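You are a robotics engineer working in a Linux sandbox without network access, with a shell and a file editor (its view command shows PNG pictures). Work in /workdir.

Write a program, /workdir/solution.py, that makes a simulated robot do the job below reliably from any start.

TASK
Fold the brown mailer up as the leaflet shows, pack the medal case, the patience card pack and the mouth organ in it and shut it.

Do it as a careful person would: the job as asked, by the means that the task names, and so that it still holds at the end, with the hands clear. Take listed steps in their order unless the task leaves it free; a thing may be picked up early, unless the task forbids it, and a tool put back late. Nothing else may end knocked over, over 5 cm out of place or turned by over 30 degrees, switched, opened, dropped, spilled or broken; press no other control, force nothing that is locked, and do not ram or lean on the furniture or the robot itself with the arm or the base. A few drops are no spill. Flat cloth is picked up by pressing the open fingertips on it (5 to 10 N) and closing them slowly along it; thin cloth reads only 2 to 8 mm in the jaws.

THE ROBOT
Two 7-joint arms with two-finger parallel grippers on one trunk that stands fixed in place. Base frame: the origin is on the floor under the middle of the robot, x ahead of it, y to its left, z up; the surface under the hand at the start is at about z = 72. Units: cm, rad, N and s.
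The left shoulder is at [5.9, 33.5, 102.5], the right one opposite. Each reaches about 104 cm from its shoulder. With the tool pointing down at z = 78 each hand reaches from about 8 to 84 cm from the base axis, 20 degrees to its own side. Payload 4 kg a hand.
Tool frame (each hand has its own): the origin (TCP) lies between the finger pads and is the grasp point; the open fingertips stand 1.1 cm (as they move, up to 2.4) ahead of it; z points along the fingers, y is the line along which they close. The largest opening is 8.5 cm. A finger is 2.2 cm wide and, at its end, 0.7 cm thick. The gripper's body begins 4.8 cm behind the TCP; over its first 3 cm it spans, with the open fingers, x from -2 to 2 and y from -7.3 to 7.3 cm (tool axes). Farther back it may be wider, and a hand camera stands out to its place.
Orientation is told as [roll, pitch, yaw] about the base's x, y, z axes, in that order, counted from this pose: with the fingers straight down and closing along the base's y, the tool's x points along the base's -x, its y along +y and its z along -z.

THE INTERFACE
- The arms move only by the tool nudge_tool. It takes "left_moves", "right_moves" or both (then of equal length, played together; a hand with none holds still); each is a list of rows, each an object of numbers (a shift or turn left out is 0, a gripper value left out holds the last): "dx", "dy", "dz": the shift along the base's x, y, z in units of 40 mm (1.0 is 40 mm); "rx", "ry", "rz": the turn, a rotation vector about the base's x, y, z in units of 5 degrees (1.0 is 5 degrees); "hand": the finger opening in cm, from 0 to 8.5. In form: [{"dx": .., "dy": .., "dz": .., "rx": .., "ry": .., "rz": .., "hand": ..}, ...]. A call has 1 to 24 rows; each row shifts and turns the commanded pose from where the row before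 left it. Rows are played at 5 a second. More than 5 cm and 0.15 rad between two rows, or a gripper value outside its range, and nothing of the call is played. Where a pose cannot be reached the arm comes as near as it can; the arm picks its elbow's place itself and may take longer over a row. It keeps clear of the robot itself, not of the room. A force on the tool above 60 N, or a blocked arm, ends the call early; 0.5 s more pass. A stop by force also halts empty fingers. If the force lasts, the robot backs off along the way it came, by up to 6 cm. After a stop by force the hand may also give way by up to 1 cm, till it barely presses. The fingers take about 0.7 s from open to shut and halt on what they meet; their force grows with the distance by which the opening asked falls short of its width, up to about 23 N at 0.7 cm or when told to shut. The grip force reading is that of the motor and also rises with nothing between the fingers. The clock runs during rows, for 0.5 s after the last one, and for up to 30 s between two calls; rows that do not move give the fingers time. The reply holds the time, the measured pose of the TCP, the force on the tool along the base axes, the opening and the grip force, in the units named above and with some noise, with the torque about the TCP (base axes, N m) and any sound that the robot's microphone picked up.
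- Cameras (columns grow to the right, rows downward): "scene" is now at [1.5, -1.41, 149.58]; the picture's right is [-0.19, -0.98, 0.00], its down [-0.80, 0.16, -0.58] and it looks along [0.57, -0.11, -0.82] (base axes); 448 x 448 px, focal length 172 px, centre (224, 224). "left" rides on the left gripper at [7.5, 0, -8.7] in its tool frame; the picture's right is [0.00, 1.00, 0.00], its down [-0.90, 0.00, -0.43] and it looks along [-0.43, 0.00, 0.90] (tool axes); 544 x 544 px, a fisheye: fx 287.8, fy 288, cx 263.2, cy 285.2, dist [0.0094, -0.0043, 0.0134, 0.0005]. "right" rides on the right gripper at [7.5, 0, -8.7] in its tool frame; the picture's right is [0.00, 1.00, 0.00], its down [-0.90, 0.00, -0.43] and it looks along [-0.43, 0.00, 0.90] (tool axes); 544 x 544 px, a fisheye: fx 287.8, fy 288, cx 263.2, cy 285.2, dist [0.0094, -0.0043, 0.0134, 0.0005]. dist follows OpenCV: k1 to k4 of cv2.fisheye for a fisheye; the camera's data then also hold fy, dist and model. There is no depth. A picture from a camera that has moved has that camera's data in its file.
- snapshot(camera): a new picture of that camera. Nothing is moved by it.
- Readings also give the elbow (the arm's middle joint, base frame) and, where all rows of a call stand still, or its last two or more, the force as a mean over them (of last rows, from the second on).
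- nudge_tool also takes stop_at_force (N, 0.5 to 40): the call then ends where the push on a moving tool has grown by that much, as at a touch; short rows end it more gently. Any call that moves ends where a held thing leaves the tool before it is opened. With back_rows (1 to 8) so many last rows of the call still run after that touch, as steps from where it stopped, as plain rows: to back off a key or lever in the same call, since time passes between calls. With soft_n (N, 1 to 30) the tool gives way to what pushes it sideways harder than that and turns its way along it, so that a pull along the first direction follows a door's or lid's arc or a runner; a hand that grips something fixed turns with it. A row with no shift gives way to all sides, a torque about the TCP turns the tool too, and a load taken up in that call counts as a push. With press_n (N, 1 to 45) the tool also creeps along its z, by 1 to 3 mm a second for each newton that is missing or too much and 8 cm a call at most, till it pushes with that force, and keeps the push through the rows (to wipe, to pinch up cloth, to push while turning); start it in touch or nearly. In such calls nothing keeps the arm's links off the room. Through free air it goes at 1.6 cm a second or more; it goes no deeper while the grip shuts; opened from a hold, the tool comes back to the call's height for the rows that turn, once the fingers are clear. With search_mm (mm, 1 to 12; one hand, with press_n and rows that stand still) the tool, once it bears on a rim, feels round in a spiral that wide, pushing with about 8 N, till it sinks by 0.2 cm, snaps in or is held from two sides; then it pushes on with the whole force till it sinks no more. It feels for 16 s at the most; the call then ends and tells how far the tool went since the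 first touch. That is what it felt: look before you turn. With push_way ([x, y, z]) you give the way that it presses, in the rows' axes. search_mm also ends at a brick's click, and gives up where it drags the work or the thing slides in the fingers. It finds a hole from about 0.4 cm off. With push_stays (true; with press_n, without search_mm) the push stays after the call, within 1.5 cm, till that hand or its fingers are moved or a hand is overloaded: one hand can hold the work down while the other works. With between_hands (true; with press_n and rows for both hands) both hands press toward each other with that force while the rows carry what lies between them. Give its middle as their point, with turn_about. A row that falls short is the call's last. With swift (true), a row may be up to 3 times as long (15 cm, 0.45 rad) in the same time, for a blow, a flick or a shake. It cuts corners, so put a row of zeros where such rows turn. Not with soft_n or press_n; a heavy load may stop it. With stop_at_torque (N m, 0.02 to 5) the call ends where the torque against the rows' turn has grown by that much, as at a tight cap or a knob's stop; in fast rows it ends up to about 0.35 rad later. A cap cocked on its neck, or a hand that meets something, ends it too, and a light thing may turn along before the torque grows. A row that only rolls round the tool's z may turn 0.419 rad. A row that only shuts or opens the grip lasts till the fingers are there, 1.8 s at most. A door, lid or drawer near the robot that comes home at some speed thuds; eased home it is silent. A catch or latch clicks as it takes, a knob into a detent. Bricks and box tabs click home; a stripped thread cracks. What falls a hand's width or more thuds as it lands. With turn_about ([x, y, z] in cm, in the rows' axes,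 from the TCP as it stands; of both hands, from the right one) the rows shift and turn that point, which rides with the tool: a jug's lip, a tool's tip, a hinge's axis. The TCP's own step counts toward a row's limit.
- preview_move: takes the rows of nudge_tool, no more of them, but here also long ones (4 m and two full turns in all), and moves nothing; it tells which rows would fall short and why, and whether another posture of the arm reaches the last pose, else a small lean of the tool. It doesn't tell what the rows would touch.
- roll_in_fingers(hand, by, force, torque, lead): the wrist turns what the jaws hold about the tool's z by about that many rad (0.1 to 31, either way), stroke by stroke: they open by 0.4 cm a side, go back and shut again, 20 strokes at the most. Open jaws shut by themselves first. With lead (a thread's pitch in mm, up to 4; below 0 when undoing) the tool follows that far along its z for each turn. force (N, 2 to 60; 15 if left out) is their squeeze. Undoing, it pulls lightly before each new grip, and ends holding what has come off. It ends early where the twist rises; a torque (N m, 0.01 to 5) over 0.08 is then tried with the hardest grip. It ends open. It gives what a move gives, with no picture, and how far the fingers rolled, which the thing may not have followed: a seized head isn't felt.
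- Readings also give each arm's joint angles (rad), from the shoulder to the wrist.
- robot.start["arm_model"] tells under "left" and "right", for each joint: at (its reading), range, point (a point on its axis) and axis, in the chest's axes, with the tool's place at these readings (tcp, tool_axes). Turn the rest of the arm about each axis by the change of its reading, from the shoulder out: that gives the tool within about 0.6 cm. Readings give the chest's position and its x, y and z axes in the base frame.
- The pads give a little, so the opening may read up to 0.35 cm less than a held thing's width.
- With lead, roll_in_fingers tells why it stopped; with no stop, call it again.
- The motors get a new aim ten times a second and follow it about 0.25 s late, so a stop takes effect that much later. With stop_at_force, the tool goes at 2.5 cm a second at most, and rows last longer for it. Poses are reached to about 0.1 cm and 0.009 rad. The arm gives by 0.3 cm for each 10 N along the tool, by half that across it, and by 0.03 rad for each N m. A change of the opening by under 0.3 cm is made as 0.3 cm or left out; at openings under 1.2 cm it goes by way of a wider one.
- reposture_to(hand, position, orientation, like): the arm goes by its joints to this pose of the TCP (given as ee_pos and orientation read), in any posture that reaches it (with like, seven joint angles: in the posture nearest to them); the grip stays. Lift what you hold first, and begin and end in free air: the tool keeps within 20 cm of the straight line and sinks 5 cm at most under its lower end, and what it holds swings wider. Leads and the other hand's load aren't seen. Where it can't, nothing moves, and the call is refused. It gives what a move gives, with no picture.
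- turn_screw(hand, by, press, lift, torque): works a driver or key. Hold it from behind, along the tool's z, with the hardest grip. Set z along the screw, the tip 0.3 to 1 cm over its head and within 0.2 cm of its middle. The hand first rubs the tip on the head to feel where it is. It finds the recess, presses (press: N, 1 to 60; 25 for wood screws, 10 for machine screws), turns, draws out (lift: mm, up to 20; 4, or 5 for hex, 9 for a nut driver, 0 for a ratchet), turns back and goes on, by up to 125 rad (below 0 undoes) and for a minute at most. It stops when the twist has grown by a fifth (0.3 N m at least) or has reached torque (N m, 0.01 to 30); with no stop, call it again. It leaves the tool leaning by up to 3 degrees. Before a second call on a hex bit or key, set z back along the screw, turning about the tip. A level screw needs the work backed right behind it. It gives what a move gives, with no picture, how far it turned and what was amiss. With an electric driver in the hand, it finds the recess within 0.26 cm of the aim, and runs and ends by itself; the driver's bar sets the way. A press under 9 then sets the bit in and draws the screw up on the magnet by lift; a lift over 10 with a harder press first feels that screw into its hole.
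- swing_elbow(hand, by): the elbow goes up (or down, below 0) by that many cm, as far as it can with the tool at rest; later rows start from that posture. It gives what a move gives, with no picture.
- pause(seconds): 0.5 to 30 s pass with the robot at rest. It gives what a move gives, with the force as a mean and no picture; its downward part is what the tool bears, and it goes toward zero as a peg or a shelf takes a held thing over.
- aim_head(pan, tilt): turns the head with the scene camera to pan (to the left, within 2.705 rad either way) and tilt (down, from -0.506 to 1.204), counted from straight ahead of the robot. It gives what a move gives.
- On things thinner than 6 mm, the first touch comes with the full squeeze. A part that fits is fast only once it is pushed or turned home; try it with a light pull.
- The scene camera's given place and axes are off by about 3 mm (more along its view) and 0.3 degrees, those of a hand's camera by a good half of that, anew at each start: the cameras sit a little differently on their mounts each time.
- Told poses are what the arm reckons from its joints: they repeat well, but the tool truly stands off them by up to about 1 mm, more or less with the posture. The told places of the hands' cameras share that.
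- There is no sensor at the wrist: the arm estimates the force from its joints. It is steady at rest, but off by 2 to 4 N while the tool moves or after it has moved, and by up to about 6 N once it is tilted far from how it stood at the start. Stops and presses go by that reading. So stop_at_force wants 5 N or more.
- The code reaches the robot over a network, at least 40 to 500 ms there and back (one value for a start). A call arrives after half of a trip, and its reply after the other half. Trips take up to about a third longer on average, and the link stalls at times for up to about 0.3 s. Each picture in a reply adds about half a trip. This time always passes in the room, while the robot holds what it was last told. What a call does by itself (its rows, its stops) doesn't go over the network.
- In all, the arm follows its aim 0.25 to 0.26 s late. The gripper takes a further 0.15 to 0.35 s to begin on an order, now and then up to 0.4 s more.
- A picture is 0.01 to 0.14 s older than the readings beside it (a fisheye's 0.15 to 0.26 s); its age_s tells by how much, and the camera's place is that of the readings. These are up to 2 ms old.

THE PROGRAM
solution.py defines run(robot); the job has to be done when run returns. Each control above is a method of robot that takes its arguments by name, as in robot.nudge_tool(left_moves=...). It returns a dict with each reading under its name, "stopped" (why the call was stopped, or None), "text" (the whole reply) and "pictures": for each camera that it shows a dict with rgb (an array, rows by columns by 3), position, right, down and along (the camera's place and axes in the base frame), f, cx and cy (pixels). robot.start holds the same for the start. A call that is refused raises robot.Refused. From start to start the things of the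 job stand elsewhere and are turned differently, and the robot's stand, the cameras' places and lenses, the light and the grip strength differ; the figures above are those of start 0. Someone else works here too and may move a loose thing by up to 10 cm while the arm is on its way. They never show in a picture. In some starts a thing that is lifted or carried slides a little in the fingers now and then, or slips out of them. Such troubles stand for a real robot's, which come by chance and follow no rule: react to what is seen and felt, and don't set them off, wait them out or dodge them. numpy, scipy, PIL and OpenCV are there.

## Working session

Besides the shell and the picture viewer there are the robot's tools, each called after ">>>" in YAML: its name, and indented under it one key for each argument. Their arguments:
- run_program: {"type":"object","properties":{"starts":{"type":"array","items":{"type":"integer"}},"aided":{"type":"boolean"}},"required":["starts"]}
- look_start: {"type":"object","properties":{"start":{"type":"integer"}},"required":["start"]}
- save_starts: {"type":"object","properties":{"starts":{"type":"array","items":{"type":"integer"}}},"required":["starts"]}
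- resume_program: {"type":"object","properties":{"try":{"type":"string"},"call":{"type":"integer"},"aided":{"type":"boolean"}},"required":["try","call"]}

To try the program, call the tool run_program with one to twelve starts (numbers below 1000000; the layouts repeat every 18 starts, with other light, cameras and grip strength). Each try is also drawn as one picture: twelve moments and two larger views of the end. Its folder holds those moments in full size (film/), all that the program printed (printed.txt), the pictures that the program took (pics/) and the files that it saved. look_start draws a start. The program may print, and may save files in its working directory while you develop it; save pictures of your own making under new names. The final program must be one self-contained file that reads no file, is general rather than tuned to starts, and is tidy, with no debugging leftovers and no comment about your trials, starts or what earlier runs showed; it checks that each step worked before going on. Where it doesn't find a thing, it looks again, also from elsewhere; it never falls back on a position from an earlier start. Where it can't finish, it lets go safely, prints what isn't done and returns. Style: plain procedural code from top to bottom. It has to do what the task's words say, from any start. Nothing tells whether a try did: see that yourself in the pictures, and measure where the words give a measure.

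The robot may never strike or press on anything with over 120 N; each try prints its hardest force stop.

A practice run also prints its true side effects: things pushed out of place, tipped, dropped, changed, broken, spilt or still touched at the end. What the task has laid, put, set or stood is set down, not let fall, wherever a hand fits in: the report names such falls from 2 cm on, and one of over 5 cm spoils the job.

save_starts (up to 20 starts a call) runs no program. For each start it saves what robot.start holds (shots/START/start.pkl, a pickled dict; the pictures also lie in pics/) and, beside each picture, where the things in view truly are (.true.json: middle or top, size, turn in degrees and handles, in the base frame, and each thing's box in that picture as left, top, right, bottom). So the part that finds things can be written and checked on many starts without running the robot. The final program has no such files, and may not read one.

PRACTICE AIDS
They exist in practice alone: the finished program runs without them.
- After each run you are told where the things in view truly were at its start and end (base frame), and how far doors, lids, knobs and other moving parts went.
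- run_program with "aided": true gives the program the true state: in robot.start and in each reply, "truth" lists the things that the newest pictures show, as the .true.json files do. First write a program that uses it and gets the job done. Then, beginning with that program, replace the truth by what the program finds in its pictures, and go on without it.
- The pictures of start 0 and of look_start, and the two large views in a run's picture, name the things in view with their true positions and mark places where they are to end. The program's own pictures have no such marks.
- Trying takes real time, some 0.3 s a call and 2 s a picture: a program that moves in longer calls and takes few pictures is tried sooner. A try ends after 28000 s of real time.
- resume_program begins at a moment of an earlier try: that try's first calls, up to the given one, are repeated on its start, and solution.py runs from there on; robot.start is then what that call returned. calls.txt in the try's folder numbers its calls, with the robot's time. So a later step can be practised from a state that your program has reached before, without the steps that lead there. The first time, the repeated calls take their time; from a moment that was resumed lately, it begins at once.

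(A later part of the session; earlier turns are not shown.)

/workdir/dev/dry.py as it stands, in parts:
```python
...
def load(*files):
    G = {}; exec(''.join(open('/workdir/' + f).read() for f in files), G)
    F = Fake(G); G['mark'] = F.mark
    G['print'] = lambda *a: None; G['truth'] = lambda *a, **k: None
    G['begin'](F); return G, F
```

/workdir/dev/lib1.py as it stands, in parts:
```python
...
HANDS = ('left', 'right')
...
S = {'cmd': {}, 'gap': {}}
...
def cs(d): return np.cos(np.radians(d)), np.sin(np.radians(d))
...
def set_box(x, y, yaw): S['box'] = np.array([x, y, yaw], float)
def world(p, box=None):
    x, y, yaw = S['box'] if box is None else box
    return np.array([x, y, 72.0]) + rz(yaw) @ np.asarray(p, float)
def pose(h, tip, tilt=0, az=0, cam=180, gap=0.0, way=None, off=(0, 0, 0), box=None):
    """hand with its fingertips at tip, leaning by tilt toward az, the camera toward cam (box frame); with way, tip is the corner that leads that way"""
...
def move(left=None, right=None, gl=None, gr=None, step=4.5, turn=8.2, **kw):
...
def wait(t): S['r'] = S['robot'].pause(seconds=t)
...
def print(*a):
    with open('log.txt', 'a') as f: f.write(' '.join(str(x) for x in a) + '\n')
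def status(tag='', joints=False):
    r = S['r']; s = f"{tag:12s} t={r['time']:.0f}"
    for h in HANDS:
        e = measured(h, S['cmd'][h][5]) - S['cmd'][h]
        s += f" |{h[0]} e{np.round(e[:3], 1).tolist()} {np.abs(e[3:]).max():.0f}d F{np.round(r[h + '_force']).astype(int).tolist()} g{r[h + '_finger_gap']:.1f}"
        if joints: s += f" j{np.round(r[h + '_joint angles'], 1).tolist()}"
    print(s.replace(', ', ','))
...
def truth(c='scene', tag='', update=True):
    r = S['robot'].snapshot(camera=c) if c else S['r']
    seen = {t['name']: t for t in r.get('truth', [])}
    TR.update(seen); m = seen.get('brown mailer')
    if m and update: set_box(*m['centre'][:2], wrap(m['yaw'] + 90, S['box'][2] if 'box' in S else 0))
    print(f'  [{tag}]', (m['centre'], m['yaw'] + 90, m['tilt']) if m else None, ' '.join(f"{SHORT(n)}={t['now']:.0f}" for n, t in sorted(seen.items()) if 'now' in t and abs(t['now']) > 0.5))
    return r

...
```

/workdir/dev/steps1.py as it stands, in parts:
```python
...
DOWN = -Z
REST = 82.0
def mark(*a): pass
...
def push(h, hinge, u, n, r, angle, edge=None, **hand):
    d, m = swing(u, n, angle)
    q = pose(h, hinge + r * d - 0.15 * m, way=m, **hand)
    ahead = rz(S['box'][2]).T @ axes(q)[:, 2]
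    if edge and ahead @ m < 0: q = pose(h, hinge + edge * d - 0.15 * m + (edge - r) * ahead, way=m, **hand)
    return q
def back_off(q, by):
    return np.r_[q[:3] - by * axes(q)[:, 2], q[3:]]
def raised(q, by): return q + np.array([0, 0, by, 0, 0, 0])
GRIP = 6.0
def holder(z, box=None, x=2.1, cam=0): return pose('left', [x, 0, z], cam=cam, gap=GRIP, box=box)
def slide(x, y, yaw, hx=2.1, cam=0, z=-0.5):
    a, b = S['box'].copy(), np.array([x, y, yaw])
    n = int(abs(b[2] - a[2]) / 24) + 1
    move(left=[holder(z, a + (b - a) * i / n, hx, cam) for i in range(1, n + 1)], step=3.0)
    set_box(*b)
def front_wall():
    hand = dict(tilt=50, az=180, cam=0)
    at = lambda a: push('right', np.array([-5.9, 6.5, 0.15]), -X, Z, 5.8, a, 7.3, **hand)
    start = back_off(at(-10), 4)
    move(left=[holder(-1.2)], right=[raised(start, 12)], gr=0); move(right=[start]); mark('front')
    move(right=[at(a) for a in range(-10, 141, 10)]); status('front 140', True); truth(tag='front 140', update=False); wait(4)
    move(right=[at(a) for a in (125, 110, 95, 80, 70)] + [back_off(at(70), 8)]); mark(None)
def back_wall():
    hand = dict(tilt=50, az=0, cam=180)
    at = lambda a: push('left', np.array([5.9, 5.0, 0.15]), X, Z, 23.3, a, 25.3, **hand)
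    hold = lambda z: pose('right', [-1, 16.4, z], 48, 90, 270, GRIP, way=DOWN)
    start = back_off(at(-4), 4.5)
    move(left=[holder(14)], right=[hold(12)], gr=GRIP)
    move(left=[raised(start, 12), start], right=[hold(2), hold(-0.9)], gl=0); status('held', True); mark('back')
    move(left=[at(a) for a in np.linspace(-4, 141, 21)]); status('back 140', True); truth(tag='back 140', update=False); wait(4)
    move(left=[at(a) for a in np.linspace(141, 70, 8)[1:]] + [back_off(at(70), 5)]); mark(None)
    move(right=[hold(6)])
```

```bash
cd /workdir; ./lg
```

```text
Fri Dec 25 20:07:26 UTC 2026
runs/022_start13 32 36.2 s nudge_tool
  [] ([62.0, 27.9, 72.1], 0.0, 0) 
open x       t=8 |l e[0.1,0.0,0.3] 0d F[3,-2,11] g6.1 |r e[0.0,-0.0,0.0] 0d F[0,0,-4] g8.5
  [moved] ([60.0, 28.0, 72.1], 3.0, 0) 
      wanted [-4.  0.  0.] got [-2.   0.1  3. ] F0 [-3.  -3.   8.4]
open y       t=12 |l e[0.1,-0.3,0.3] 0d F[-2,-5,7] g5.9 |r e[0.0,-0.0,0.0] 0d F[0,0,-4] g8.5
  [moved] ([60.2, 29.6, 72.1], 2.0, 0) 
      wanted [0. 4. 0.] got [ 0.2  1.6 -1. ] F0 [-2.3 -1.2  9.2]
open rot     t=17 |l e[0.0,0.1,0.3] 0d F[-1,-1,9] g6.0 |r e[0.0,-0.0,0.0] 0d F[-1,0,-4] g8.5
  [moved] ([60.1, 29.6, 72.1], 2.0, 0) 
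      wanted [ 0.  0. 20.] got [-0.1  0.   0. ] F0 [ 0.1 -1.9  5.5]
closed x     t=21 |l e[-0.1,-0.1,0.4] 0d F[-3,0,10] g0.0 |r e[-0.0,-0.0,0.0] 0d F[-1,0,-5] g8.5
  [moved] ([62.0, 29.6, 72.1], 2.0, 0) 
      wanted [4. 0. 0.] got [1.9 0.  0. ] F0 [-3.1 -3.3  8.1]
STOPPED stopped in row 1 (left hand): the held thing left the tool; the commanded pose is now the 
tilt trail   t=26 |l e[0.3,-0.0,0.4] 1d F[1,-1,6] g6.0 |r e[0.0,-0.0,0.0] 0d F[-1,0,-4] g8.5
  [moved] ([59.8, 29.7, 72.1], 2.0, 0) 
      wanted [-4.  0.  0.] got [-2.2  0.1  0. ] F0 [-2.6 -2.6  6.8]
tilt rot     t=30 |l e[0.4,0.0,0.4] 0d F[0,-2,8] g6.0 |r e[0.0,-0.0,0.0] 0d F[-1,0,-4] g8.5
  [moved] ([59.5, 29.6, 72.1], 2.0, 0) 
      wanted [ 0.  0. 20.] got [-0.3 -0.1  0. ] F0 [-2.8 -0.9  7.7]
heavy rot    t=34 |l e[0.6,-0.2,1.2] 1d F[1,-5,20] g8.8 |r e[-0.0,-0.0,0.0] 0d F[-1,-1,-5] g8.5
  [moved] ([59.5, 29.6, 72.1], 2.0, 0) 
      wanted [  0.   0. -20.] got [0. 0. 0.] F0 [-8.1  0.3 27.1]
STOPPED stopped in row 1 (left hand): the held thing left the tool; the commanded pose is now the 
```

```bash
cd /workdir; python3 - <<'E'
s=open('dev/steps1.py').read()
s=s[:s.index("GRIP = 6.0")]+'''GRIP = 6.0
EDGE = 40.0
def boxes(a, b, turn=20):
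    n = int(abs(b[2] - a[2]) / turn) + 1
    return [a + (b - a) * i / n for i in range(1, n + 1)]
def shove(y):
    a = S['box'].copy()
    yaw = a[2] + np.clip(25 - a[2], 0, 2.5 * (a[0] - 49))
    c, s = cs(yaw)
    b = np.array([EDGE - 3.8 + 13.2 * c + 5 * abs(s), y, yaw])
    def pin(h, out, z, box=None):
        side = 1 if h == 'left' else -1
        if h == 'left': return pose(h, [7.05 + out, side * (15.65 + out), z], cam=0, box=box)
        return pose(h, [5.9 + out, side * (15.65 + out), z], 25, 180, 0, way=DOWN, box=box)
    move(*[[pin(h, 1.2, 6)] for h in HANDS], gl=0, gr=0); truth(tag='above')
    move(*[[pin(h, 1.2, 1), pin(h, 1.2, -0.15), pin(h, 0, -0.15)] + [pin(h, 0, -0.15, k) for k in boxes(a, b)] for h in HANDS], step=1.5); status('shoved', True)
    set_box(*b); print('want', np.round(b, 1))
    move(*[[pin(h, 0.6, 0.5), pin(h, 0.6, 6)] for h in HANDS])
def front_wall():
    x, y, yaw = S['box']
    along = float(np.clip(yaw, -5, 5))
    az = np.clip(180 + np.degrees(np.arcsin(np.clip((world([-13.2, along, 0])[1] - 12) / 24, 0, 0.85))), max(205, yaw + 180), 240) - yaw
    hand = dict(tilt=50, az=az, cam=az - 180)
    at = lambda a: push('right', np.array([-5.9, along, 0.15]), -X, Z, 5.8, a, 7.3, **hand)
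    hold = lambda z: pose('left', [2.1, 0, z], cam=0, gap=GRIP)
    start = back_off(at(-10), 4)
    move(left=[hold(3), hold(-1.0)], right=[raised(start, 9), start], gl=GRIP, gr=0); status('held', True); mark('front')
    move(right=[at(a) for a in range(-10, 141, 10)]); status('front 140', True); truth(tag='front 140', update=False); wait(4)
    move(right=[at(a) for a in (125, 110, 95, 80, 70)] + [back_off(at(70), 10)]); mark(None)
def pinch(z=4.3, cam=270, box=None, lean=0): return pose('left', [-5.9, 0, z], lean, cam, cam, box=box)
def take_front(cam):
    top = raised(S['cmd']['left'], max(0, 85 - S['cmd']['left'][2]))
    move(left=[top, pinch(10.5, cam), pinch(cam=cam)], gl=4.0); mark(None, front=90); move(gl=0); status('pinched')
def let_go_front():
    move(gl=4.0); mark(None, front=REST); move(left=[raised(S['cmd']['left'], 6)])
def slide(*stops, cam):
    way, a = [], S['box']
    for b in stops: way += boxes(a, np.array(b, float)); a = way[-1]
    check(False); move(left=[pinch(cam=cam, box=k) for k in way], step=3.0); check(True)
    set_box(*a)
def check(on): pass
def back_wall():
    hand = dict(tilt=50, az=0, cam=180)
    at = lambda a: push('left', np.array([5.9, 5.0, 0.15]), X, Z, 23.3, a, 25.3, **hand)
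    hold = lambda z: pose('right', [-1, 16.4, z], 48, 90, 270, GRIP, way=DOWN)
    start = back_off(at(-4), 4.5)
    move(left=[raised(start, 12), start], right=[hold(10), hold(2)], gl=0, gr=GRIP); move(right=[hold(-0.9)]); status('held', True); mark('back')
    move(left=[at(a) for a in np.linspace(-4, 141, 21)]); status('back 140', True); truth(tag='back 140', update=False); wait(4)
    move(left=[at(a) for a in np.linspace(141, 70, 8)[1:]] + [back_off(at(70), 5)]); mark(None)
    move(right=[hold(6)])
'''
open('dev/steps1.py','w').write(s)
s=open('dev/dry.py').read()
s=s.replace("G['mark'] = F.mark","G['mark'] = F.mark; G['check'] = lambda on: setattr(F, 'check', on)")
open('dev/dry.py','w').write(s)
E
cat > /tmp/t1.py <<'E'
import sys; sys.path.insert(0,'/workdir/dev')
from dry import *
G,F=load('dev/lib1.py','dev/steps1.py')
exec('''
set_box(62,27.9,0)
check(False); shove(30); check(True)
front_wall()
take_front(270)
slide((55,32,60),(57.5,27,135),cam=270)
let_go_front()
back_wall()
''',G)
cv2.imwrite('/workdir/pics/dry.png',np.vstack(F.pics))
E
python3 /tmp/t1.py; ./mk <<'E'
truth(None)
shove(30); truth(tag='shoved')
front_wall(); status('front', True); truth()
take_front(270); truth(tag='pinched', update=False)
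slide((55,32,60),(57.5,27,135),cam=270); status('slid', True); truth(update=False)
let_go_front(); truth()
back_wall(); status('back', True); truth()
E
```

```text
  1 t=5 n=23 l:55-66 r:58-67  
  2 t=10 n=21 l:46-66 r:64-67  
  3 t=12 n=3 l:47-48 r:65-65  
  4 t=14 n=9 l:46-47 r:44-61  
  5 t=18 n=16 r:48-55 angle=-140.0@15 hands smallbox/elbow=0.1@15 l:front/knuckle=0.35@15 pad,finger
  6 t=25 n=8 r:43-53 angle=-125.19@0 hands smallbox/pivot=1.69@0 pad
  7 t=29 n=16 l:40-48  
  8 t=30 n=1 l:40-40 l:front/pad=-0.0@0 l:front/finger=0.54@0 
  9 t=34 n=18 l:41-57  
 10 t=35 n=1 l:57-57  
 11 t=36 n=2 l:58-58  
 12 t=40 n=16 l:29-54 r:40-42  
 13 t=41 n=1 r:40-40 r:topL/pad=-0.0@0 r:topL/finger=-0.0@0 r:innerL/pad=0.11@0 r:innerL/finger=0.13@0 
 14 t=46 n=22 l:29-40 angle=-141.0@21 r:topL/pad=-0.0@21 r:topL/finger=-0.0@21 r:innerL/pad=0.11@21 r:innerL/finger=0.13@0 pad,finger
 15 t=53 n=9 l:29-38 angle=-130.89@0 r:topL/pad=-0.0@8 r:topL/finger=-0.0@8 r:innerL/pad=0.11@8 r:innerL/finger=0.13@0 pad
 16 t=54 n=2 r:40-40  
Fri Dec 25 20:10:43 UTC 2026
```

```bash
cd /workdir; sed -i 's/hand = dict(tilt=50, az=az, cam=az - 180)/hand = dict(tilt=57, az=az, cam=az - 180)/' dev/steps1.py; sed -i 's/hand = dict(tilt=50, az=az, cam=az - 180)/hand = dict(tilt=57, az=az, cam=az - 180)/' solution.py; python3 /tmp/t1.py | sed -n 4,6p
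```

```text
  4 t=14 n=9 l:46-47 r:42-60  
  5 t=18 n=16 r:47-53 angle=-140.0@15 hands smallbox/elbow=0.3@15 l:front/knuckle=0.35@15 finger,pad
  6 t=25 n=8 r:40-52 angle=-125.18@0 hands smallbox/pivot=1.13@0 pad
```

>>> run_program:
  starts: [13]
  aided: true

```text
start 13: the program ran to its end; ended at 32 s after 13 calls; force stops 0; side effects: none; picture: runs/023_start13/film.png
truly, at the start (base frame, cm): brown mailer middle [62.0, 27.9, 72.1], turned -90.0 degrees; medal case middle [68.6, -22.4, 74.0], turned -147.0 degrees; brown mailer inside top [62.4, 27.9, 72.3], turned -90.0 degrees; patience card pack middle [63.1, -14.3, 74.0], turned -161.0 degrees; mouth organ middle [59.0, -5.7, 74.1], turned -145.0 degrees; yellow job board middle [63.6, -14.0, 72.6], turned -151.0 degrees; brown mailer front wall middle [52.5, 27.9, 72.1], turned to 0.0 degrees (shut 90.0, open 0.0); brown mailer right front ear middle [52.6, 15.8, 72.1], turned to -0.0 degrees (shut 90.0, open 0.0); brown mailer right outer wall middle [62.0, 14.4, 72.1], turned to -0.0 degrees (shut 90.0, open 0.0); brown mailer right wall top middle [62.0, 10.4, 72.1], turned to 0.0 degrees (shut 90.0, open 0.0); brown mailer left front ear middle [52.7, 40.0, 72.1], turned to -0.0 degrees (shut 90.0, open 0.0); brown mailer right inner wall middle [62.0, 6.5, 72.1], turned to 0.0 degrees (shut 90.0, open 0.0); brown mailer back wall middle [71.6, 27.9, 72.1], turned to -0.0 degrees (shut 90.0, open 0.0); brown mailer left outer wall middle [62.1, 41.4, 72.1], turned to -0.0 degrees (shut 90.0, open 0.0); brown mailer right back ear middle [71.4, 15.7, 72.1], turned to 0.0 degrees (shut 90.0, open 0.0); brown mailer left wall top middle [62.1, 45.4, 72.1], turned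 to 0.0 degrees (shut 90.0, open 0.0)
truly, at the end (base frame, cm): brown mailer middle [51.7, 27.5, 72.2], turned -66.0 degrees; medal case middle [68.6, -22.4, 74.0], turned -147.0 degrees; brown mailer inside top [52.0, 27.6, 72.3], turned -66.0 degrees; patience card pack middle [63.1, -14.3, 74.0], turned -161.0 degrees; mouth organ middle [59.0, -5.7, 74.1], turned -145.0 degrees; brown mailer front wall middle [45.5, 24.8, 75.7], turned to 77.1 degrees (shut 90.0, open 0.0); brown mailer right front ear middle [50.4, 13.7, 75.6], turned to -0.4 degrees (shut 90.0, open 0.0); brown mailer left front ear middle [40.7, 35.9, 75.6], turned to -0.4 degrees (shut 90.0, open 0.0); brown mailer right outer wall middle [57.1, 15.1, 72.2], turned to 0.0 degrees (shut 90.0, open 0.0); brown mailer left outer wall middle [46.3, 39.8, 72.2], turned to 0.0 degrees (shut 90.0, open 0.0); brown mailer back wall middle [60.4, 31.3, 72.2], turned to 0.0 degrees (shut 90.0, open 0.0); brown mailer right wall top middle [58.7, 11.4, 72.2], turned to 0.0 degrees (shut 90.0, open 0.0); brown mailer left wall top middle [44.7, 43.5, 72.2], turned to -0.0 degrees (shut 90.0, open 0.0); brown mailer right back ear middle [65.1, 20.1, 72.2], turned to 0.1 degrees (shut 90.0, open 0.0); brown mailer left back ear middle [55.5, 42.4, 72.2], turned to 0.3 degrees (shut 90.0, open 0.0); brown mailer right inner wall middle [60.2, 7.8, 72.2], turned to -0.0 degrees (shut 90.0, open 0.0)
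truly, parts that move: brown mailer front wall turns from 90 (shut) to 0 (open) degrees: 0 at the start, 0 to 134.3 on the way, 77.1 at the end; brown mailer right front ear turns from 90 (shut) to 0 (open) degrees: -0 at the start, -0.4 to -0 on the way, -0.4 at the end; brown mailer right outer wall turns from 90 (shut) to 0 (open) degrees: -0 at the start, -0 to -0 on the way, 0 at the end; brown mailer right wall top turns from 90 (shut) to 0 (open) degrees: 0 at the start, 0 to 0.1 on the way, 0 at the end; brown mailer left front ear turns from 90 (shut) to 0 (open) degrees: -0 at the start, -0.4 to -0 on the way, -0.4 at the end; brown mailer right inner wall turns from 90 (shut) to 0 (open) degrees: 0 at the start, 0 to 0 on the way, -0 at the end; brown mailer back wall turns from 90 (shut) to 0 (open) degrees: -0 at the start, -0 to -0 on the way, 0 at the end; brown mailer left outer wall turns from 90 (shut) to 0 (open) degrees: -0 at the start, -0 to -0 on the way, 0 at the end
```

```bash
cd /workdir; ./lg
```

```text
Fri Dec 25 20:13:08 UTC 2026
runs/023_start13 13 31.5 s nudge_tool
  [] ([62.0, 27.9, 72.1], 0.0, 0) 
  [above] ([62.0, 27.9, 72.1], 0.0, 0) 
shoved       t=11 |l e[-0.2,0.0,0.1] 0d F[1,-2,3] g0.0 j[-0.1,0.8,0.3,1.8,-0.4,0.6,0.3] |r e[-0.0,-0.0,0.3] 0d F[0,1,-1] g0.0 j[0.8,1.1,0.1,1.1,0.1,0.6,-0.5]
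want [50.3 30.  25. ]
  [shoved] ([51.5, 27.4, 72.2], 24.0, 0) 
held         t=16 |l e[-0.1,-0.1,1.1] 0d F[-7,-1,23] g6.5 j[0.3,0.8,0.3,1.8,-0.4,0.6,-0.1] |r e[-0.1,0.0,0.2] 0d F[-2,3,-5] g0.0 j[1.6,1.1,0.3,1.9,-0.7,-0.8,-0.1]
front 140    t=20 |l e[0.1,-0.1,1.1] 0d F[-5,0,24] g6.3 j[0.3,0.8,0.3,1.8,-0.4,0.6,-0.1] |r e[-0.1,0.1,0.3] 0d F[-4,3,-2] g0.0 j[1.4,1.1,0.4,1.6,-0.7,-0.4,0.1]
  [front 140] ([51.7, 27.5, 72.1], 24.0, 0) FW=134
front        t=27 |l e[0.1,-0.1,1.1] 0d F[-5,0,24] g6.4 j[0.3,0.8,0.3,1.8,-0.4,0.6,-0.1] |r e[-0.0,0.0,0.1] 0d F[-2,3,-4] g0.0 j[1.6,0.9,0.3,2.0,-0.8,-0.6,0.1]
  [] ([51.7, 27.5, 72.1], 24.0, 0) FW=77
STOPPED stopped in row 3 (left hand): the held thing left the tool; the commanded pose is now the 
le "solution.py", line 99, in run
    try: main(robot)
         ~~~~^^^^^^^
  File "solution.py", line 172, in main
    take_front(270); truth(tag='pinched', update=False)
    ~~~~~~~~~~^^^^^
  File "solution.py", line 150, in take_front
    move(left=[top, pinch(10.5, cam), pinch(cam=cam)], gl=4.0); mark(None, front=90); move(gl=0); status('pinched')
                                                                ~~~~^^^^^^^^^^^^^^^^
TypeError: mark() got an unexpected keyword argument 'front'
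```

```bash
cd /workdir; ls; ls dev runs | head -80; cat dev/lib1.py; cat mk lg
```

```text
__pycache__
dev
lg
mk
pics
runs
shots
solution.py
start0
tab.py
dev:
cam.py
dry.py
lib0.py
lib1.py
model.py
steps1.py
top.py

runs:
002_start5
003_start5
004_start13
005_start13
006_start13
007_start13
008_start13
009_start10
010_start10
011_start10
012_start10
013_start10
014_start10
015_start10
016_start10
017_start10
018_start10
019_start10
020_start10
020_start13
020_start16
021_start13
022_start13
023_start13
import numpy as np, cv2
from scipy.spatial.transform import Rotation as Rot
R0 = np.diag([-1.0, 1.0, -1.0])
HANDS = ('left', 'right')
SPIN_MID = {'left': 170.0, 'right': 205.0}
S = {'cmd': {}, 'gap': {}}
def unit(v): return np.asarray(v, float) / np.linalg.norm(v)
def rz(d): return Rot.from_euler('z', d, degrees=True).as_matrix()
def cs(d): return np.cos(np.radians(d)), np.sin(np.radians(d))
def wrap(a, mid=0.0): return (a - mid + 180) % 360 - 180 + mid
def tip_len(gap): return np.sqrt(5.75**2 - (gap / 2 - 0.57)**2) - 3.3
def axes(q):
    """q = x, y, z, lean about x, lean about y, spin"""
    return Rot.from_rotvec([q[3], q[4], 0], degrees=True).as_matrix() @ rz(q[5]) @ R0
def measured(h, near=None):
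    r = S['r']; R = Rot.from_euler('xyz', r[h + '_orientation']).as_matrix() @ R0
    axis = np.cross([0, 0, -1.0], R[:, 2]); n = np.linalg.norm(axis)
    lean = axis / max(n, 1e-9) * np.arctan2(n, -R[2, 2])
    M = Rot.from_rotvec(-lean).as_matrix() @ R @ R0
    spin = wrap(np.degrees(np.arctan2(M[1, 0], M[0, 0])), near if near is not None else 180 + np.degrees(r[h + '_joint angles'][6]) * (1 if h == 'right' else -1))
    return np.r_[r[h + '_ee_pos'], np.degrees(lean[:2]), spin]
def begin(robot):
    S['robot'] = robot; S['r'] = robot.start
    for h in HANDS:
        S['cmd'][h] = measured(h); S['gap'][h] = round(robot.start[h + '_finger_gap'], 1)
def set_box(x, y, yaw): S['box'] = np.array([x, y, yaw], float)
def world(p, box=None):
    x, y, yaw = S['box'] if box is None else box
    return np.array([x, y, 72.0]) + rz(yaw) @ np.asarray(p, float)
def pose(h, tip, tilt=0, az=0, cam=180, gap=0.0, way=None, off=(0, 0, 0), box=None):
    """hand with its fingertips at tip, leaning by tilt toward az, the camera toward cam (box frame); with way, tip is the corner that leads that way"""
    yaw = (S['box'] if box is None else box)[2]
    c, s = cs(az + yaw)
    q = np.array([0, 0, 0, -tilt * s, tilt * c, wrap(cam + yaw - 180, SPIN_MID[h])])
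    R = axes(q); off = np.array(off, float) + [0, 0, tip_len(gap)]
    if way is not None:
        w = np.clip(R.T @ rz(yaw) @ unit(way) * 12, -1, 1)
        off += [1.1 * w[0], (gap / 2 + 0.7) * w[1], 0]
    q[:3] = world(tip, box) - R @ off
    return q
def row_of(a, b, gap):
    w = Rot.from_matrix(axes(b) @ axes(a).T).as_rotvec(degrees=True)
    row = dict(zip(('dx', 'dy', 'dz', 'rx', 'ry', 'rz'), map(float, np.r_[(b[:3] - a[:3]) / 4, w / 5])))
    if gap is not None: row['hand'] = float(gap)
    return row
def rows_needed(a, b, step, turn):
    Rs = [axes(a + t * (b - a)) for t in np.linspace(0, 1, 9)]
    swing = 8 * max(Rot.from_matrix(B @ A.T).magnitude() for A, B in zip(Rs, Rs[1:]))
    return int(np.ceil(max(np.linalg.norm(b[:3] - a[:3]) / step, np.degrees(swing) / turn, 1e-6)))
def move(left=None, right=None, gl=None, gr=None, step=4.5, turn=8.2, **kw):
    gaps = {'left': gl, 'right': gr}
    ways = {h: list(w) if w is not None else [S['cmd'][h]] for h, w in zip(HANDS, (left, right)) if w is not None or gaps[h] is not None}
    rows = {h: [S['cmd'][h]] for h in ways}
    for i in range(max(map(len, ways.values()))):
        legs = {h: (rows[h][-1], w[min(i, len(w) - 1)]) for h, w in ways.items()}
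        k = max(rows_needed(a, b, step, turn) for a, b in legs.values())
        for h, (a, b) in legs.items(): rows[h] += [a + (b - a) * (j + 1) / k for j in range(k)]
    for h in ways:
        if gaps[h] is not None: S['gap'][h] = gaps[h]
    total = len(rows[h])
    for i in range(0, total - 1, 24):
        part = {h: rows[h][i:i + 25] for h in ways}
        r = S['r'] = S['robot'].nudge_tool(**{h + '_moves': [row_of(a, b, gaps[h]) for a, b in zip(p, p[1:])] for h, p in part.items()}, **kw)
        for h in ways: S['cmd'][h] = part[h][-1]
        notes = [l for l in r['text'].split('\n') if not l.startswith(('time:', 'left_', 'right_', 'chest', 'head pan', 'left joints allow', 'right joints allow', 'stopped in', 'stops so far'))]
        if notes: print('NOTE', notes)
        if 'out of reach' in r['text']: status('short', True); raise RuntimeError('out of reach')
        if r['stopped']:
            print('STOPPED', r['stopped'][:90])
            for h in ways: S['cmd'][h] = measured(h, S['cmd'][h][5])
            if 'left the tool' not in r['stopped']: break
            k = min(i + int(r['stopped'].split('row ')[1].split()[0]), total - 1)
            return move(*[rows[h][k:] if h in ways else None for h in HANDS], gl, gr, step, turn, **kw)
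    return r
def wait(t): S['r'] = S['robot'].pause(seconds=t)
# ---- dev
def print(*a):
    with open('log.txt', 'a') as f: f.write(' '.join(str(x) for x in a) + '\n')
def status(tag='', joints=False):
    r = S['r']; s = f"{tag:12s} t={r['time']:.0f}"
    for h in HANDS:
        e = measured(h, S['cmd'][h][5]) - S['cmd'][h]
        s += f" |{h[0]} e{np.round(e[:3], 1).tolist()} {np.abs(e[3:]).max():.0f}d F{np.round(r[h + '_force']).astype(int).tolist()} g{r[h + '_finger_gap']:.1f}"
        if joints: s += f" j{np.round(r[h + '_joint angles'], 1).tolist()}"
    print(s.replace(', ', ','))
TR = {}
SHORT = lambda n: ''.join(w[0] for w in n.replace('brown mailer ', '').split()).upper()
def truth(c='scene', tag='', update=True):
    r = S['robot'].snapshot(camera=c) if c else S['r']
    seen = {t['name']: t for t in r.get('truth', [])}
    TR.update(seen); m = seen.get('brown mailer')
    if m and update: set_box(*m['centre'][:2], wrap(m['yaw'] + 90, S['box'][2] if 'box' in S else 0))
    print(f'  [{tag}]', (m['centre'], m['yaw'] + 90, m['tilt']) if m else None, ' '.join(f"{SHORT(n)}={t['now']:.0f}" for n, t in sorted(seen.items()) if 'now' in t and abs(t['now']) > 0.5))
    return r

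def run(robot):
    import traceback
    begin(robot)
    try: main(robot)
    except Exception: print(traceback.format_exc()[-500:])
#!/bin/bash
# usage: ./mk <<EOF (body of main)
cd /workdir; cat dev/lib1.py dev/steps1.py > solution.py; echo "def main(robot):" >> solution.py; sed 's/^/    /' >> solution.py; python3 -m py_compile solution.py; date
#!/bin/bash
cd /workdir; date; for d in $(ls -d runs/*|tail -${1:-1}); do echo $d $(tail -1 $d/calls.txt); cat $d/log.txt | cut -c1-250; done
```

```bash
cd /workdir; cat dev/steps1.py; cat dev/model.py; cat dev/dry.py; cat /tmp/t1.py
```

```text
X, Y, Z = np.eye(3)
DOWN = -Z
REST = 82.0
def mark(*a): pass
def swing(u, n, angle):
    """direction of a panel folded by angle, and the way in which it is pushed"""
    c, s = cs(angle)
    return u * c + n * s, n * c - u * s
def push(h, hinge, u, n, r, angle, edge=None, **hand):
    d, m = swing(u, n, angle)
    q = pose(h, hinge + r * d - 0.15 * m, way=m, **hand)
    ahead = rz(S['box'][2]).T @ axes(q)[:, 2]
    if edge and ahead @ m < 0: q = pose(h, hinge + edge * d - 0.15 * m + (edge - r) * ahead, way=m, **hand)
    return q
def back_off(q, by):
    return np.r_[q[:3] - by * axes(q)[:, 2], q[3:]]
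def raised(q, by): return q + np.array([0, 0, by, 0, 0, 0])
GRIP = 6.0
EDGE = 40.0
def boxes(a, b, turn=20):
    n = int(abs(b[2] - a[2]) / turn) + 1
    return [a + (b - a) * i / n for i in range(1, n + 1)]
def shove(y):
    a = S['box'].copy()
    yaw = a[2] + np.clip(25 - a[2], 0, 2.5 * (a[0] - 49))
    c, s = cs(yaw)
    b = np.array([EDGE - 3.8 + 13.2 * c + 5 * abs(s), y, yaw])
    def pin(h, out, z, box=None):
        side = 1 if h == 'left' else -1
        if h == 'left': return pose(h, [7.05 + out, side * (15.65 + out), z], cam=0, box=box)
        return pose(h, [5.9 + out, side * (15.65 + out), z], 25, 180, 0, way=DOWN, box=box)
    move(*[[pin(h, 1.2, 6)] for h in HANDS], gl=0, gr=0); truth(tag='above')
    move(*[[pin(h, 1.2, 1), pin(h, 1.2, -0.15), pin(h, 0, -0.15)] + [pin(h, 0, -0.15, k) for k in boxes(a, b)] for h in HANDS], step=1.5); status('shoved', True)
    set_box(*b); print('want', np.round(b, 1))
    move(*[[pin(h, 0.6, 0.5), pin(h, 0.6, 6)] for h in HANDS])
def front_wall():
    x, y, yaw = S['box']
    along = float(np.clip(yaw, -5, 5))
    az = np.clip(180 + np.degrees(np.arcsin(np.clip((world([-13.2, along, 0])[1] - 12) / 24, 0, 0.85))), max(205, yaw + 180), 240) - yaw
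    hand = dict(tilt=57, az=az, cam=az - 180)
    at = lambda a: push('right', np.array([-5.9, along, 0.15]), -X, Z, 5.8, a, 7.3, **hand)
    hold = lambda z: pose('left', [2.1, 0, z], cam=0, gap=GRIP)
    start = back_off(at(-10), 4)
    move(left=[hold(3), hold(-1.0)], right=[raised(start, 9), start], gl=GRIP, gr=0); status('held', True); mark('front')
    move(right=[at(a) for a in range(-10, 141, 10)]); status('front 140', True); truth(tag='front 140', update=False); wait(4)
    move(right=[at(a) for a in (125, 110, 95, 80, 70)] + [back_off(at(70), 10)]); mark(None)
def pinch(z=4.3, cam=270, box=None, lean=0): return pose('left', [-5.9, 0, z], lean, cam, cam, box=box)
def take_front(cam):
    top = raised(S['cmd']['left'], max(0, 85 - S['cmd']['left'][2]))
    move(left=[top, pinch(10.5, cam), pinch(cam=cam)], gl=4.0); mark(None, front=90); move(gl=0); status('pinched')
def let_go_front():
    move(gl=4.0); mark(None, front=REST); move(left=[raised(S['cmd']['left'], 6)])
def slide(*stops, cam):
    way, a = [], S['box']
    for b in stops: way += boxes(a, np.array(b, float)); a = way[-1]
    check(False); move(left=[pinch(cam=cam, box=k) for k in way], step=3.0); check(True)
    set_box(*a)
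def check(on): pass
def back_wall():
    hand = dict(tilt=50, az=0, cam=180)
    at = lambda a: push('left', np.array([5.9, 5.0, 0.15]), X, Z, 23.3, a, 25.3, **hand)
    hold = lambda z: pose('right', [-1, 16.4, z], 48, 90, 270, GRIP, way=DOWN)
    start = back_off(at(-4), 4.5)
    move(left=[raised(start, 12), start], right=[hold(10), hold(2)], gl=0, gr=GRIP); move(right=[hold(-0.9)]); status('held', True); mark('back')
    move(left=[at(a) for a in np.linspace(-4, 141, 21)]); status('back 140', True); truth(tag='back 140', update=False); wait(4)
    move(left=[at(a) for a in np.linspace(141, 70, 8)[1:]] + [back_off(at(70), 5)]); mark(None)
    move(right=[hold(6)])
"""offline geometry: blank panels, gripper cloud, clearances"""
import numpy as np, cv2
from functools import lru_cache
from scipy.spatial.transform import Rotation as Rot
from scipy.spatial import cKDTree
def mir(P, sx, sy): return [(x * sx, y * sy) for x, y in P]
PAN = {}   # name: parent, hinge point, outward direction, outline
PAN['base'] = (None, None, None, [(-5.9, -9.82), (5.9, -9.82), (5.9, 9.82), (-5.9, 9.82)])
for n, sx in (('front', -1), ('back', 1)):
    PAN[n] = ('base', (5.9 * sx, 0), (sx, 0), mir([(5.9, -9.48), (13.2, -9.48), (13.2, 9.48), (5.9, 9.48)], sx, 1))
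    for m, sy in (('L', 1), ('R', -1)):
        PAN[n + 'ear' + m] = (n, (0, 9.48 * sy), (0, sy), mir([(6.3, 9.48), (13.0, 9.48), (12.8, 12.3), (11.5, 14.8), (6.3, 14.8)], sx, sy))
PAN['lid'] = ('back', (13.2, 0), (1, 0), [(13.2, -8.7), (24.65, -8.7), (24.65, 8.7), (13.2, 8.7)])
PAN['flap'] = ('lid', (24.65, 0), (1, 0), [(24.65, -8.2), (29, -8.2), (30.5, -7.5), (31.2, -6), (31.2, 6), (30.5, 7.5), (29, 8.2), (24.65, 8.2)])
for m, sy in (('L', 1), ('R', -1)):
    PAN['wing' + m] = ('lid', (0, 8.7 * sy), (0, sy), mir([(13.3, 8.7), (23.5, 8.7), (21.3, 15), (17, 15), (14.8, 11.8)], 1, sy))
    PAN['outer' + m] = ('base', (0, 9.82 * sy), (0, sy), mir([(-5.9, 9.82), (5.9, 9.82), (5.9, 17.12), (-5.9, 17.12)], 1, sy))
    PAN['top' + m] = ('outer' + m, (0, 17.12 * sy), (0, sy), mir([(-5.6, 17.12), (5.6, 17.12), (5.6, 17.81), (-5.6, 17.81)], 1, sy))
    PAN['inner' + m] = ('top' + m, (0, 17.81 * sy), (0, sy), mir([(-5.6, 17.81), (5.6, 17.81), (5.3, 24.7), (4.1, 25), (-4.1, 25), (-5.3, 24.7)], 1, sy))
def frames(ang):
    T = {}
    for n, (par, H, u, _) in PAN.items():
        if par is None: T[n] = (np.eye(3), np.zeros(3)); continue
        R = Rot.from_rotvec(np.cross([u[0], u[1], 0], [0, 0, 1]) * np.radians(ang.get(n, 0))).as_matrix()
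        H = np.array([H[0], H[1], 0.15]); Rp, tp = T[par]
        T[n] = (Rp @ R, Rp @ (H - R @ H) + tp)
    return T
def poly_dist(P, poly):
    A = np.array(poly, float); B = np.roll(A, -1, 0); E = B - A
    D = P[:, None] - A[None]
    t = np.clip((D * E).sum(-1) / (E * E).sum(-1), 0, 1)
    d = np.linalg.norm(D - t[..., None] * E, axis=-1).min(1)
    c = E[:, 0] * D[..., 1] - E[:, 1] * D[..., 0]
    return np.where((c >= 0).all(1) | (c <= 0).all(1), 0, d)
def box_pts(x, y, z, s=0.35):
    g = [np.linspace(a, b, max(2, int(np.ceil(abs(b - a) / s)) + 1)) for a, b in (x, y, z)]
    P = np.stack(np.meshgrid(*g, indexing='ij'), -1)
    m = np.ones(P.shape[:3], bool); m[1:-1, 1:-1, 1:-1] = False
    return P[m]
def link(a, b, r, w):
    a, b = np.array(a), np.array(b); L = np.linalg.norm(b - a); e = (b - a) / L; n = np.array([-e[1], e[0]])
    Q = box_pts((-w, w), (0, L), (-r, r), 0.45)
    yz = a + Q[:, 1:2] * e + Q[:, 2:3] * n
    out = [np.c_[Q[:, 0], yz]]
    for c in (a, b):
        out.append(np.array([(x, c[0] + r * np.cos(t), c[1] + r * np.sin(t)) for x in np.linspace(-w, w, 6) for t in np.linspace(0, 6.28, 9)]))
    return np.vstack(out)
def cyl(r, z0, z1): return np.array([(r * np.cos(t), r * np.sin(t), z) for z in np.arange(z0, z1 + .01, 0.75) for t in np.linspace(0, 6.28, 32)])
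def tip_len(gap): return np.sqrt(5.75**2 - (gap / 2 - 0.57)**2) - 3.3
@lru_cache(None)
def gripper(g):
    zt = tip_len(g); zb = -13.76; h = g / 2; al = np.radians(np.interp(g, [0, 2.7, 5, 8.5], [46, 33, 21, 0]) - 6.8)
    parts = {'pad': box_pts((-1.1, 1.1), (h, h + .7), (zt - 3.75, zt), 0.25), 'finger': box_pts((-1.1, 1.1), (h + .7, h + 1.28), (zt - 4.3, zt - .55), 0.3),
             'pivot': link((h + .78, zt - 4.35), (h + 2.52, zt - 4.95), .6, 1.35),
             'elbow': link((h + 2.52, zt - 4.95), (3.06 + 3.17 * np.cos(al) + 0.1, zb + 5.49 + 3.17 * np.sin(al)), .6, 1.35),
             'knuckle': link((1.27, zb + 6.14), (h + .78, zt - 4.35), .6, 1.95)}
    parts = {k: np.vstack([v, v * [1, -1, 1]]) for k, v in parts.items()}
    parts['palm'] = box_pts((-2, 2), (-3.7, 3.7), (-8, -5.6), 0.6)
    parts['body'] = cyl(3.8, -14.5, -8.0); parts['wrist'] = cyl(4.6, -34, -14.5)
    parts['cam'] = box_pts((3.8, 9.6), (-1.5, 1.5), (-11.3, -8.3), 0.6)
    parts['smallbox'] = box_pts((-5.4, -3), (-1.75, 1.75), (-12, -8.2), 0.6)
    parts['vision'] = box_pts((3, 8.2), (-4.6, 4.6), (-17.5, -14.5), 0.7)
    return np.vstack(list(parts.values())), np.concatenate([[k] * len(v) for k, v in parts.items()])
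def cloud(p, R, g):
    P, lab = gripper(round(g, 1)); return P @ R.T + p, lab
def clearances(P, lab, ang, lim=1.0):
    """{(panel, part): distance} below lim; P in the box frame"""
    out = {}
    for n, (R, t) in frames(ang).items():
        Q = (P - t) @ R; dz = np.abs(Q[:, 2] - 0.15); m = dz < lim + 0.15
        if not m.any(): continue
        d = np.hypot(poly_dist(Q[m, :2], PAN[n][3]), np.maximum(dz[m] - 0.15, 0)) - np.where(dz[m] < 0.15, 1e-3, 0)
        for part in set(lab[m][d < lim]): out[(n, part)] = d[lab[m] == part].min()
    return out
def hands_gap(A, B):
    d, j = cKDTree(A[0]).query(B[0]); i = d.argmin(); return d[i], A[1][j[i]], B[1][i]
def draw(clouds, ang, views=((0, 90), (-90, 0), (180, 0)), size=420, span=60):
    """orthographic views: (azimuth of the eye, elevation)"""
    tiles = []
    for az, el in views:
        a, e = np.radians([az, el]); f = np.array([np.cos(a) * np.cos(e), np.sin(a) * np.cos(e), np.sin(e)]); r = np.array([-np.sin(a), np.cos(a), 0]); u = np.cross(f, r)
        px = lambda P: np.c_[size / 2 + (P - [0, 0, 8]) @ r * size / span, size / 2 - (P - [0, 0, 8]) @ u * size / span].astype(np.int32)
        im = np.full((size, size, 3), 255, np.uint8)
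        for (P, _), col in zip(clouds, ((200, 120, 60), (60, 60, 220))):
            q = px(P); q = q[(q >= 0).all(1) & (q < size).all(1)]; im[q[:, 1], q[:, 0]] = col
        for n, (R, t) in frames(ang).items():
            cv2.polylines(im, [px(np.array([(x, y, .15) for x, y in PAN[n][3]]) @ R.T + t)], True, (0, 90, 0), 1)
        tiles.append(im)
    return np.hstack(tiles)
import sys; sys.path.insert(0, '/workdir/dev')
import numpy as np, pickle, builtins, model, cv2
from scipy.spatial.transform import Rotation as Rot
R0 = np.diag([-1.0, 1.0, -1.0])
def subtree(n): return [n] + [k for c, v in model.PAN.items() if v[0] == n for k in subtree(c)]
class Fake:
    """kinematic stand-in: integrates rows, reports clearances, reach and time"""
    def __init__(s, G, start=13, lim=0.6):
        s.G = G; s.start = pickle.load(open(f'/workdir/shots/{start}/start.pkl', 'rb')); s.t = 0; s.lim = lim
        s.p = {h: np.array(s.start[h + '_ee_pos']) for h in ('left', 'right')}; s.R = {h: R0.copy() for h in s.p}; s.g = {h: 8.5 for h in s.p}
        s.ang = {}; s.rest = {}; s.active = None; s.n = 0; s.pics = []; s.on = True; s.check = True
    def mark(s, name=None, **ang):
        if s.active: s.ang[s.active] = s.rest.get(s.active, 0)
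        s.active = name; s.ang.update(ang); s.rest.update(ang)
    def reply(s):
        r = dict(s.start); r['time'] = s.t
        for h in s.p: r[h + '_ee_pos'] = list(s.p[h]); r[h + '_orientation'] = list(Rot.from_matrix(s.R[h] @ R0).as_euler('xyz')); r[h + '_finger_gap'] = s.g[h]
        r['text'] = 'time:'; return r
    def snapshot(s, camera): s.t += 0.2; return {}
    def pause(s, seconds): s.t += seconds + 0.2; s.pics.append(model.draw(s.clouds(), s.ang)); return s.reply()
    def clouds(s):
        x, y, yaw = s.G['S']['box']; B = Rot.from_euler('z', yaw, degrees=True).as_matrix()
        return [model.cloud(B.T @ (s.p[h] - [x, y, 72]), B.T @ s.R[h], s.g[h]) for h in s.p]
    def nudge_tool(s, left_moves=None, right_moves=None, **kw):
        mv = {h: m for h, m in (('left', left_moves), ('right', right_moves)) if m}; n = len(next(iter(mv.values()))); s.n += 1
        worst = {}; reach = {h: [] for h in mv}; lead = set()
        def note(k, d, i):
            if d < worst.get(k, (9,))[0]: worst[k] = (round(float(d), 2), i)
        for i in range(n):
            for h, m in mv.items():
                w = m[i]; d = np.array([w['dx'], w['dy'], w['dz']]) * 4; v = np.radians([w['rx'], w['ry'], w['rz']]) * 5
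                assert np.linalg.norm(d) <= 5 and np.linalg.norm(v) <= 0.15, (d, v)
                s.p[h] = s.p[h] + d; s.R[h] = Rot.from_rotvec(v).as_matrix() @ s.R[h]
                if 'hand' in w: s.g[h] += np.clip(w['hand'] - s.g[h], -2.4, 2.4) if i < n - 1 else w['hand'] - s.g[h]
                reach[h].append(np.linalg.norm(s.p[h] - 30.95 * s.R[h][:, 2] - [5.9, 33.5 if h == 'left' else -33.5, 102.5]))
            if not s.check: continue
            C = s.clouds(); skip = []
            if s.active:
                par, H, u, _ = model.PAN[s.active]; Rp, tp = model.frames(s.ang)[par]; best = s.rest.get(s.active, 0); u = np.array(u, float)
                for (P, lab), h in zip(C, s.p):
                    if h not in mv: continue
                    Q = (P - tp) @ Rp - [H[0], H[1], .15]; a = Q[:, :2] @ u; r = np.hypot(a, Q[:, 2]); th = np.degrees(np.arctan2(Q[:, 2], a) + np.arcsin(np.minimum(.15 / r, 1)))
                    flat = Q[:, :2] - np.outer(a - r, u) + H
                    ins = np.any([model.poly_dist(flat, model.PAN[k][3]) == 0 for k in subtree(s.active)], 0) & (th < 175)
                    if ins.any() and th[ins].max() > best: best = th[ins].max(); lead.add(lab[ins][th[ins].argmax()])
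                s.ang[s.active] = best; s.rest[s.active] = max(s.rest.get(s.active, 0), 0.66 * (min(best, 140) - 15)); skip = subtree(s.active); note('angle', -best, i)
            for (P, lab), h in zip(C, s.p):
                for (pn, part), d in model.clearances(P, lab, s.ang, s.lim).items():
                    if part in ('pad', 'finger') and (pn in skip and h in mv or s.ang.get(pn, 0) == 0 and pn in ('base', 'outerL', 'outerR')): continue
                    note(f'{h[0]}:{pn}/{part}', d, i)
                x, y, yaw = s.G['S']['box']; W = P @ Rot.from_euler('z', yaw, degrees=True).as_matrix().T + [x, y, 0]
                m = (W[:, 0] > 39) & (W[:, 2] < 0.8) & ~np.isin(lab, ('pad', 'finger')) | (W[:, 0] > 38.5) & (W[:, 0] < 41) & (W[:, 2] < 0.3)
                if m.any(): note(f'{h[0]}:table/{lab[m][W[m, 2].argmin()]}', W[m, 2].min(), i)
            if np.linalg.norm(s.p['left'] - s.p['right']) < 45:
                d, a, b = model.hands_gap(*C)
                if d < 2.0: note(f'hands {a}/{b}', d, i)
        s.t += n * 0.2 + 0.75
        if s.on: builtins.print(f'{s.n:3d} t={s.t:.0f} n={n}', ' '.join(f'{h[0]}:{min(v):.0f}-{max(v):.0f}' + ('!' if max(v) > 71 or min(v) < 27 else '') for h, v in reach.items()), ' '.join(f'{k}={v[0]}@{v[1]}' for k, v in worst.items()), ','.join(lead))
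        return s.reply()
def load(*files):
    G = {}; exec(''.join(open('/workdir/' + f).read() for f in files), G)
    F = Fake(G); G['mark'] = F.mark; G['check'] = lambda on: setattr(F, 'check', on)
    G['print'] = lambda *a: None; G['truth'] = lambda *a, **k: None
    G['begin'](F); return G, F
import sys; sys.path.insert(0,'/workdir/dev')
from dry import *
G,F=load('dev/lib1.py','dev/steps1.py')
exec('''
set_box(62,27.9,0)
check(False); shove(30); check(True)
front_wall()
take_front(270)
slide((55,32,60),(57.5,27,135),cam=270)
let_go_front()
back_wall()
''',G)
cv2.imwrite('/workdir/pics/dry.png',np.vstack(F.pics))
```

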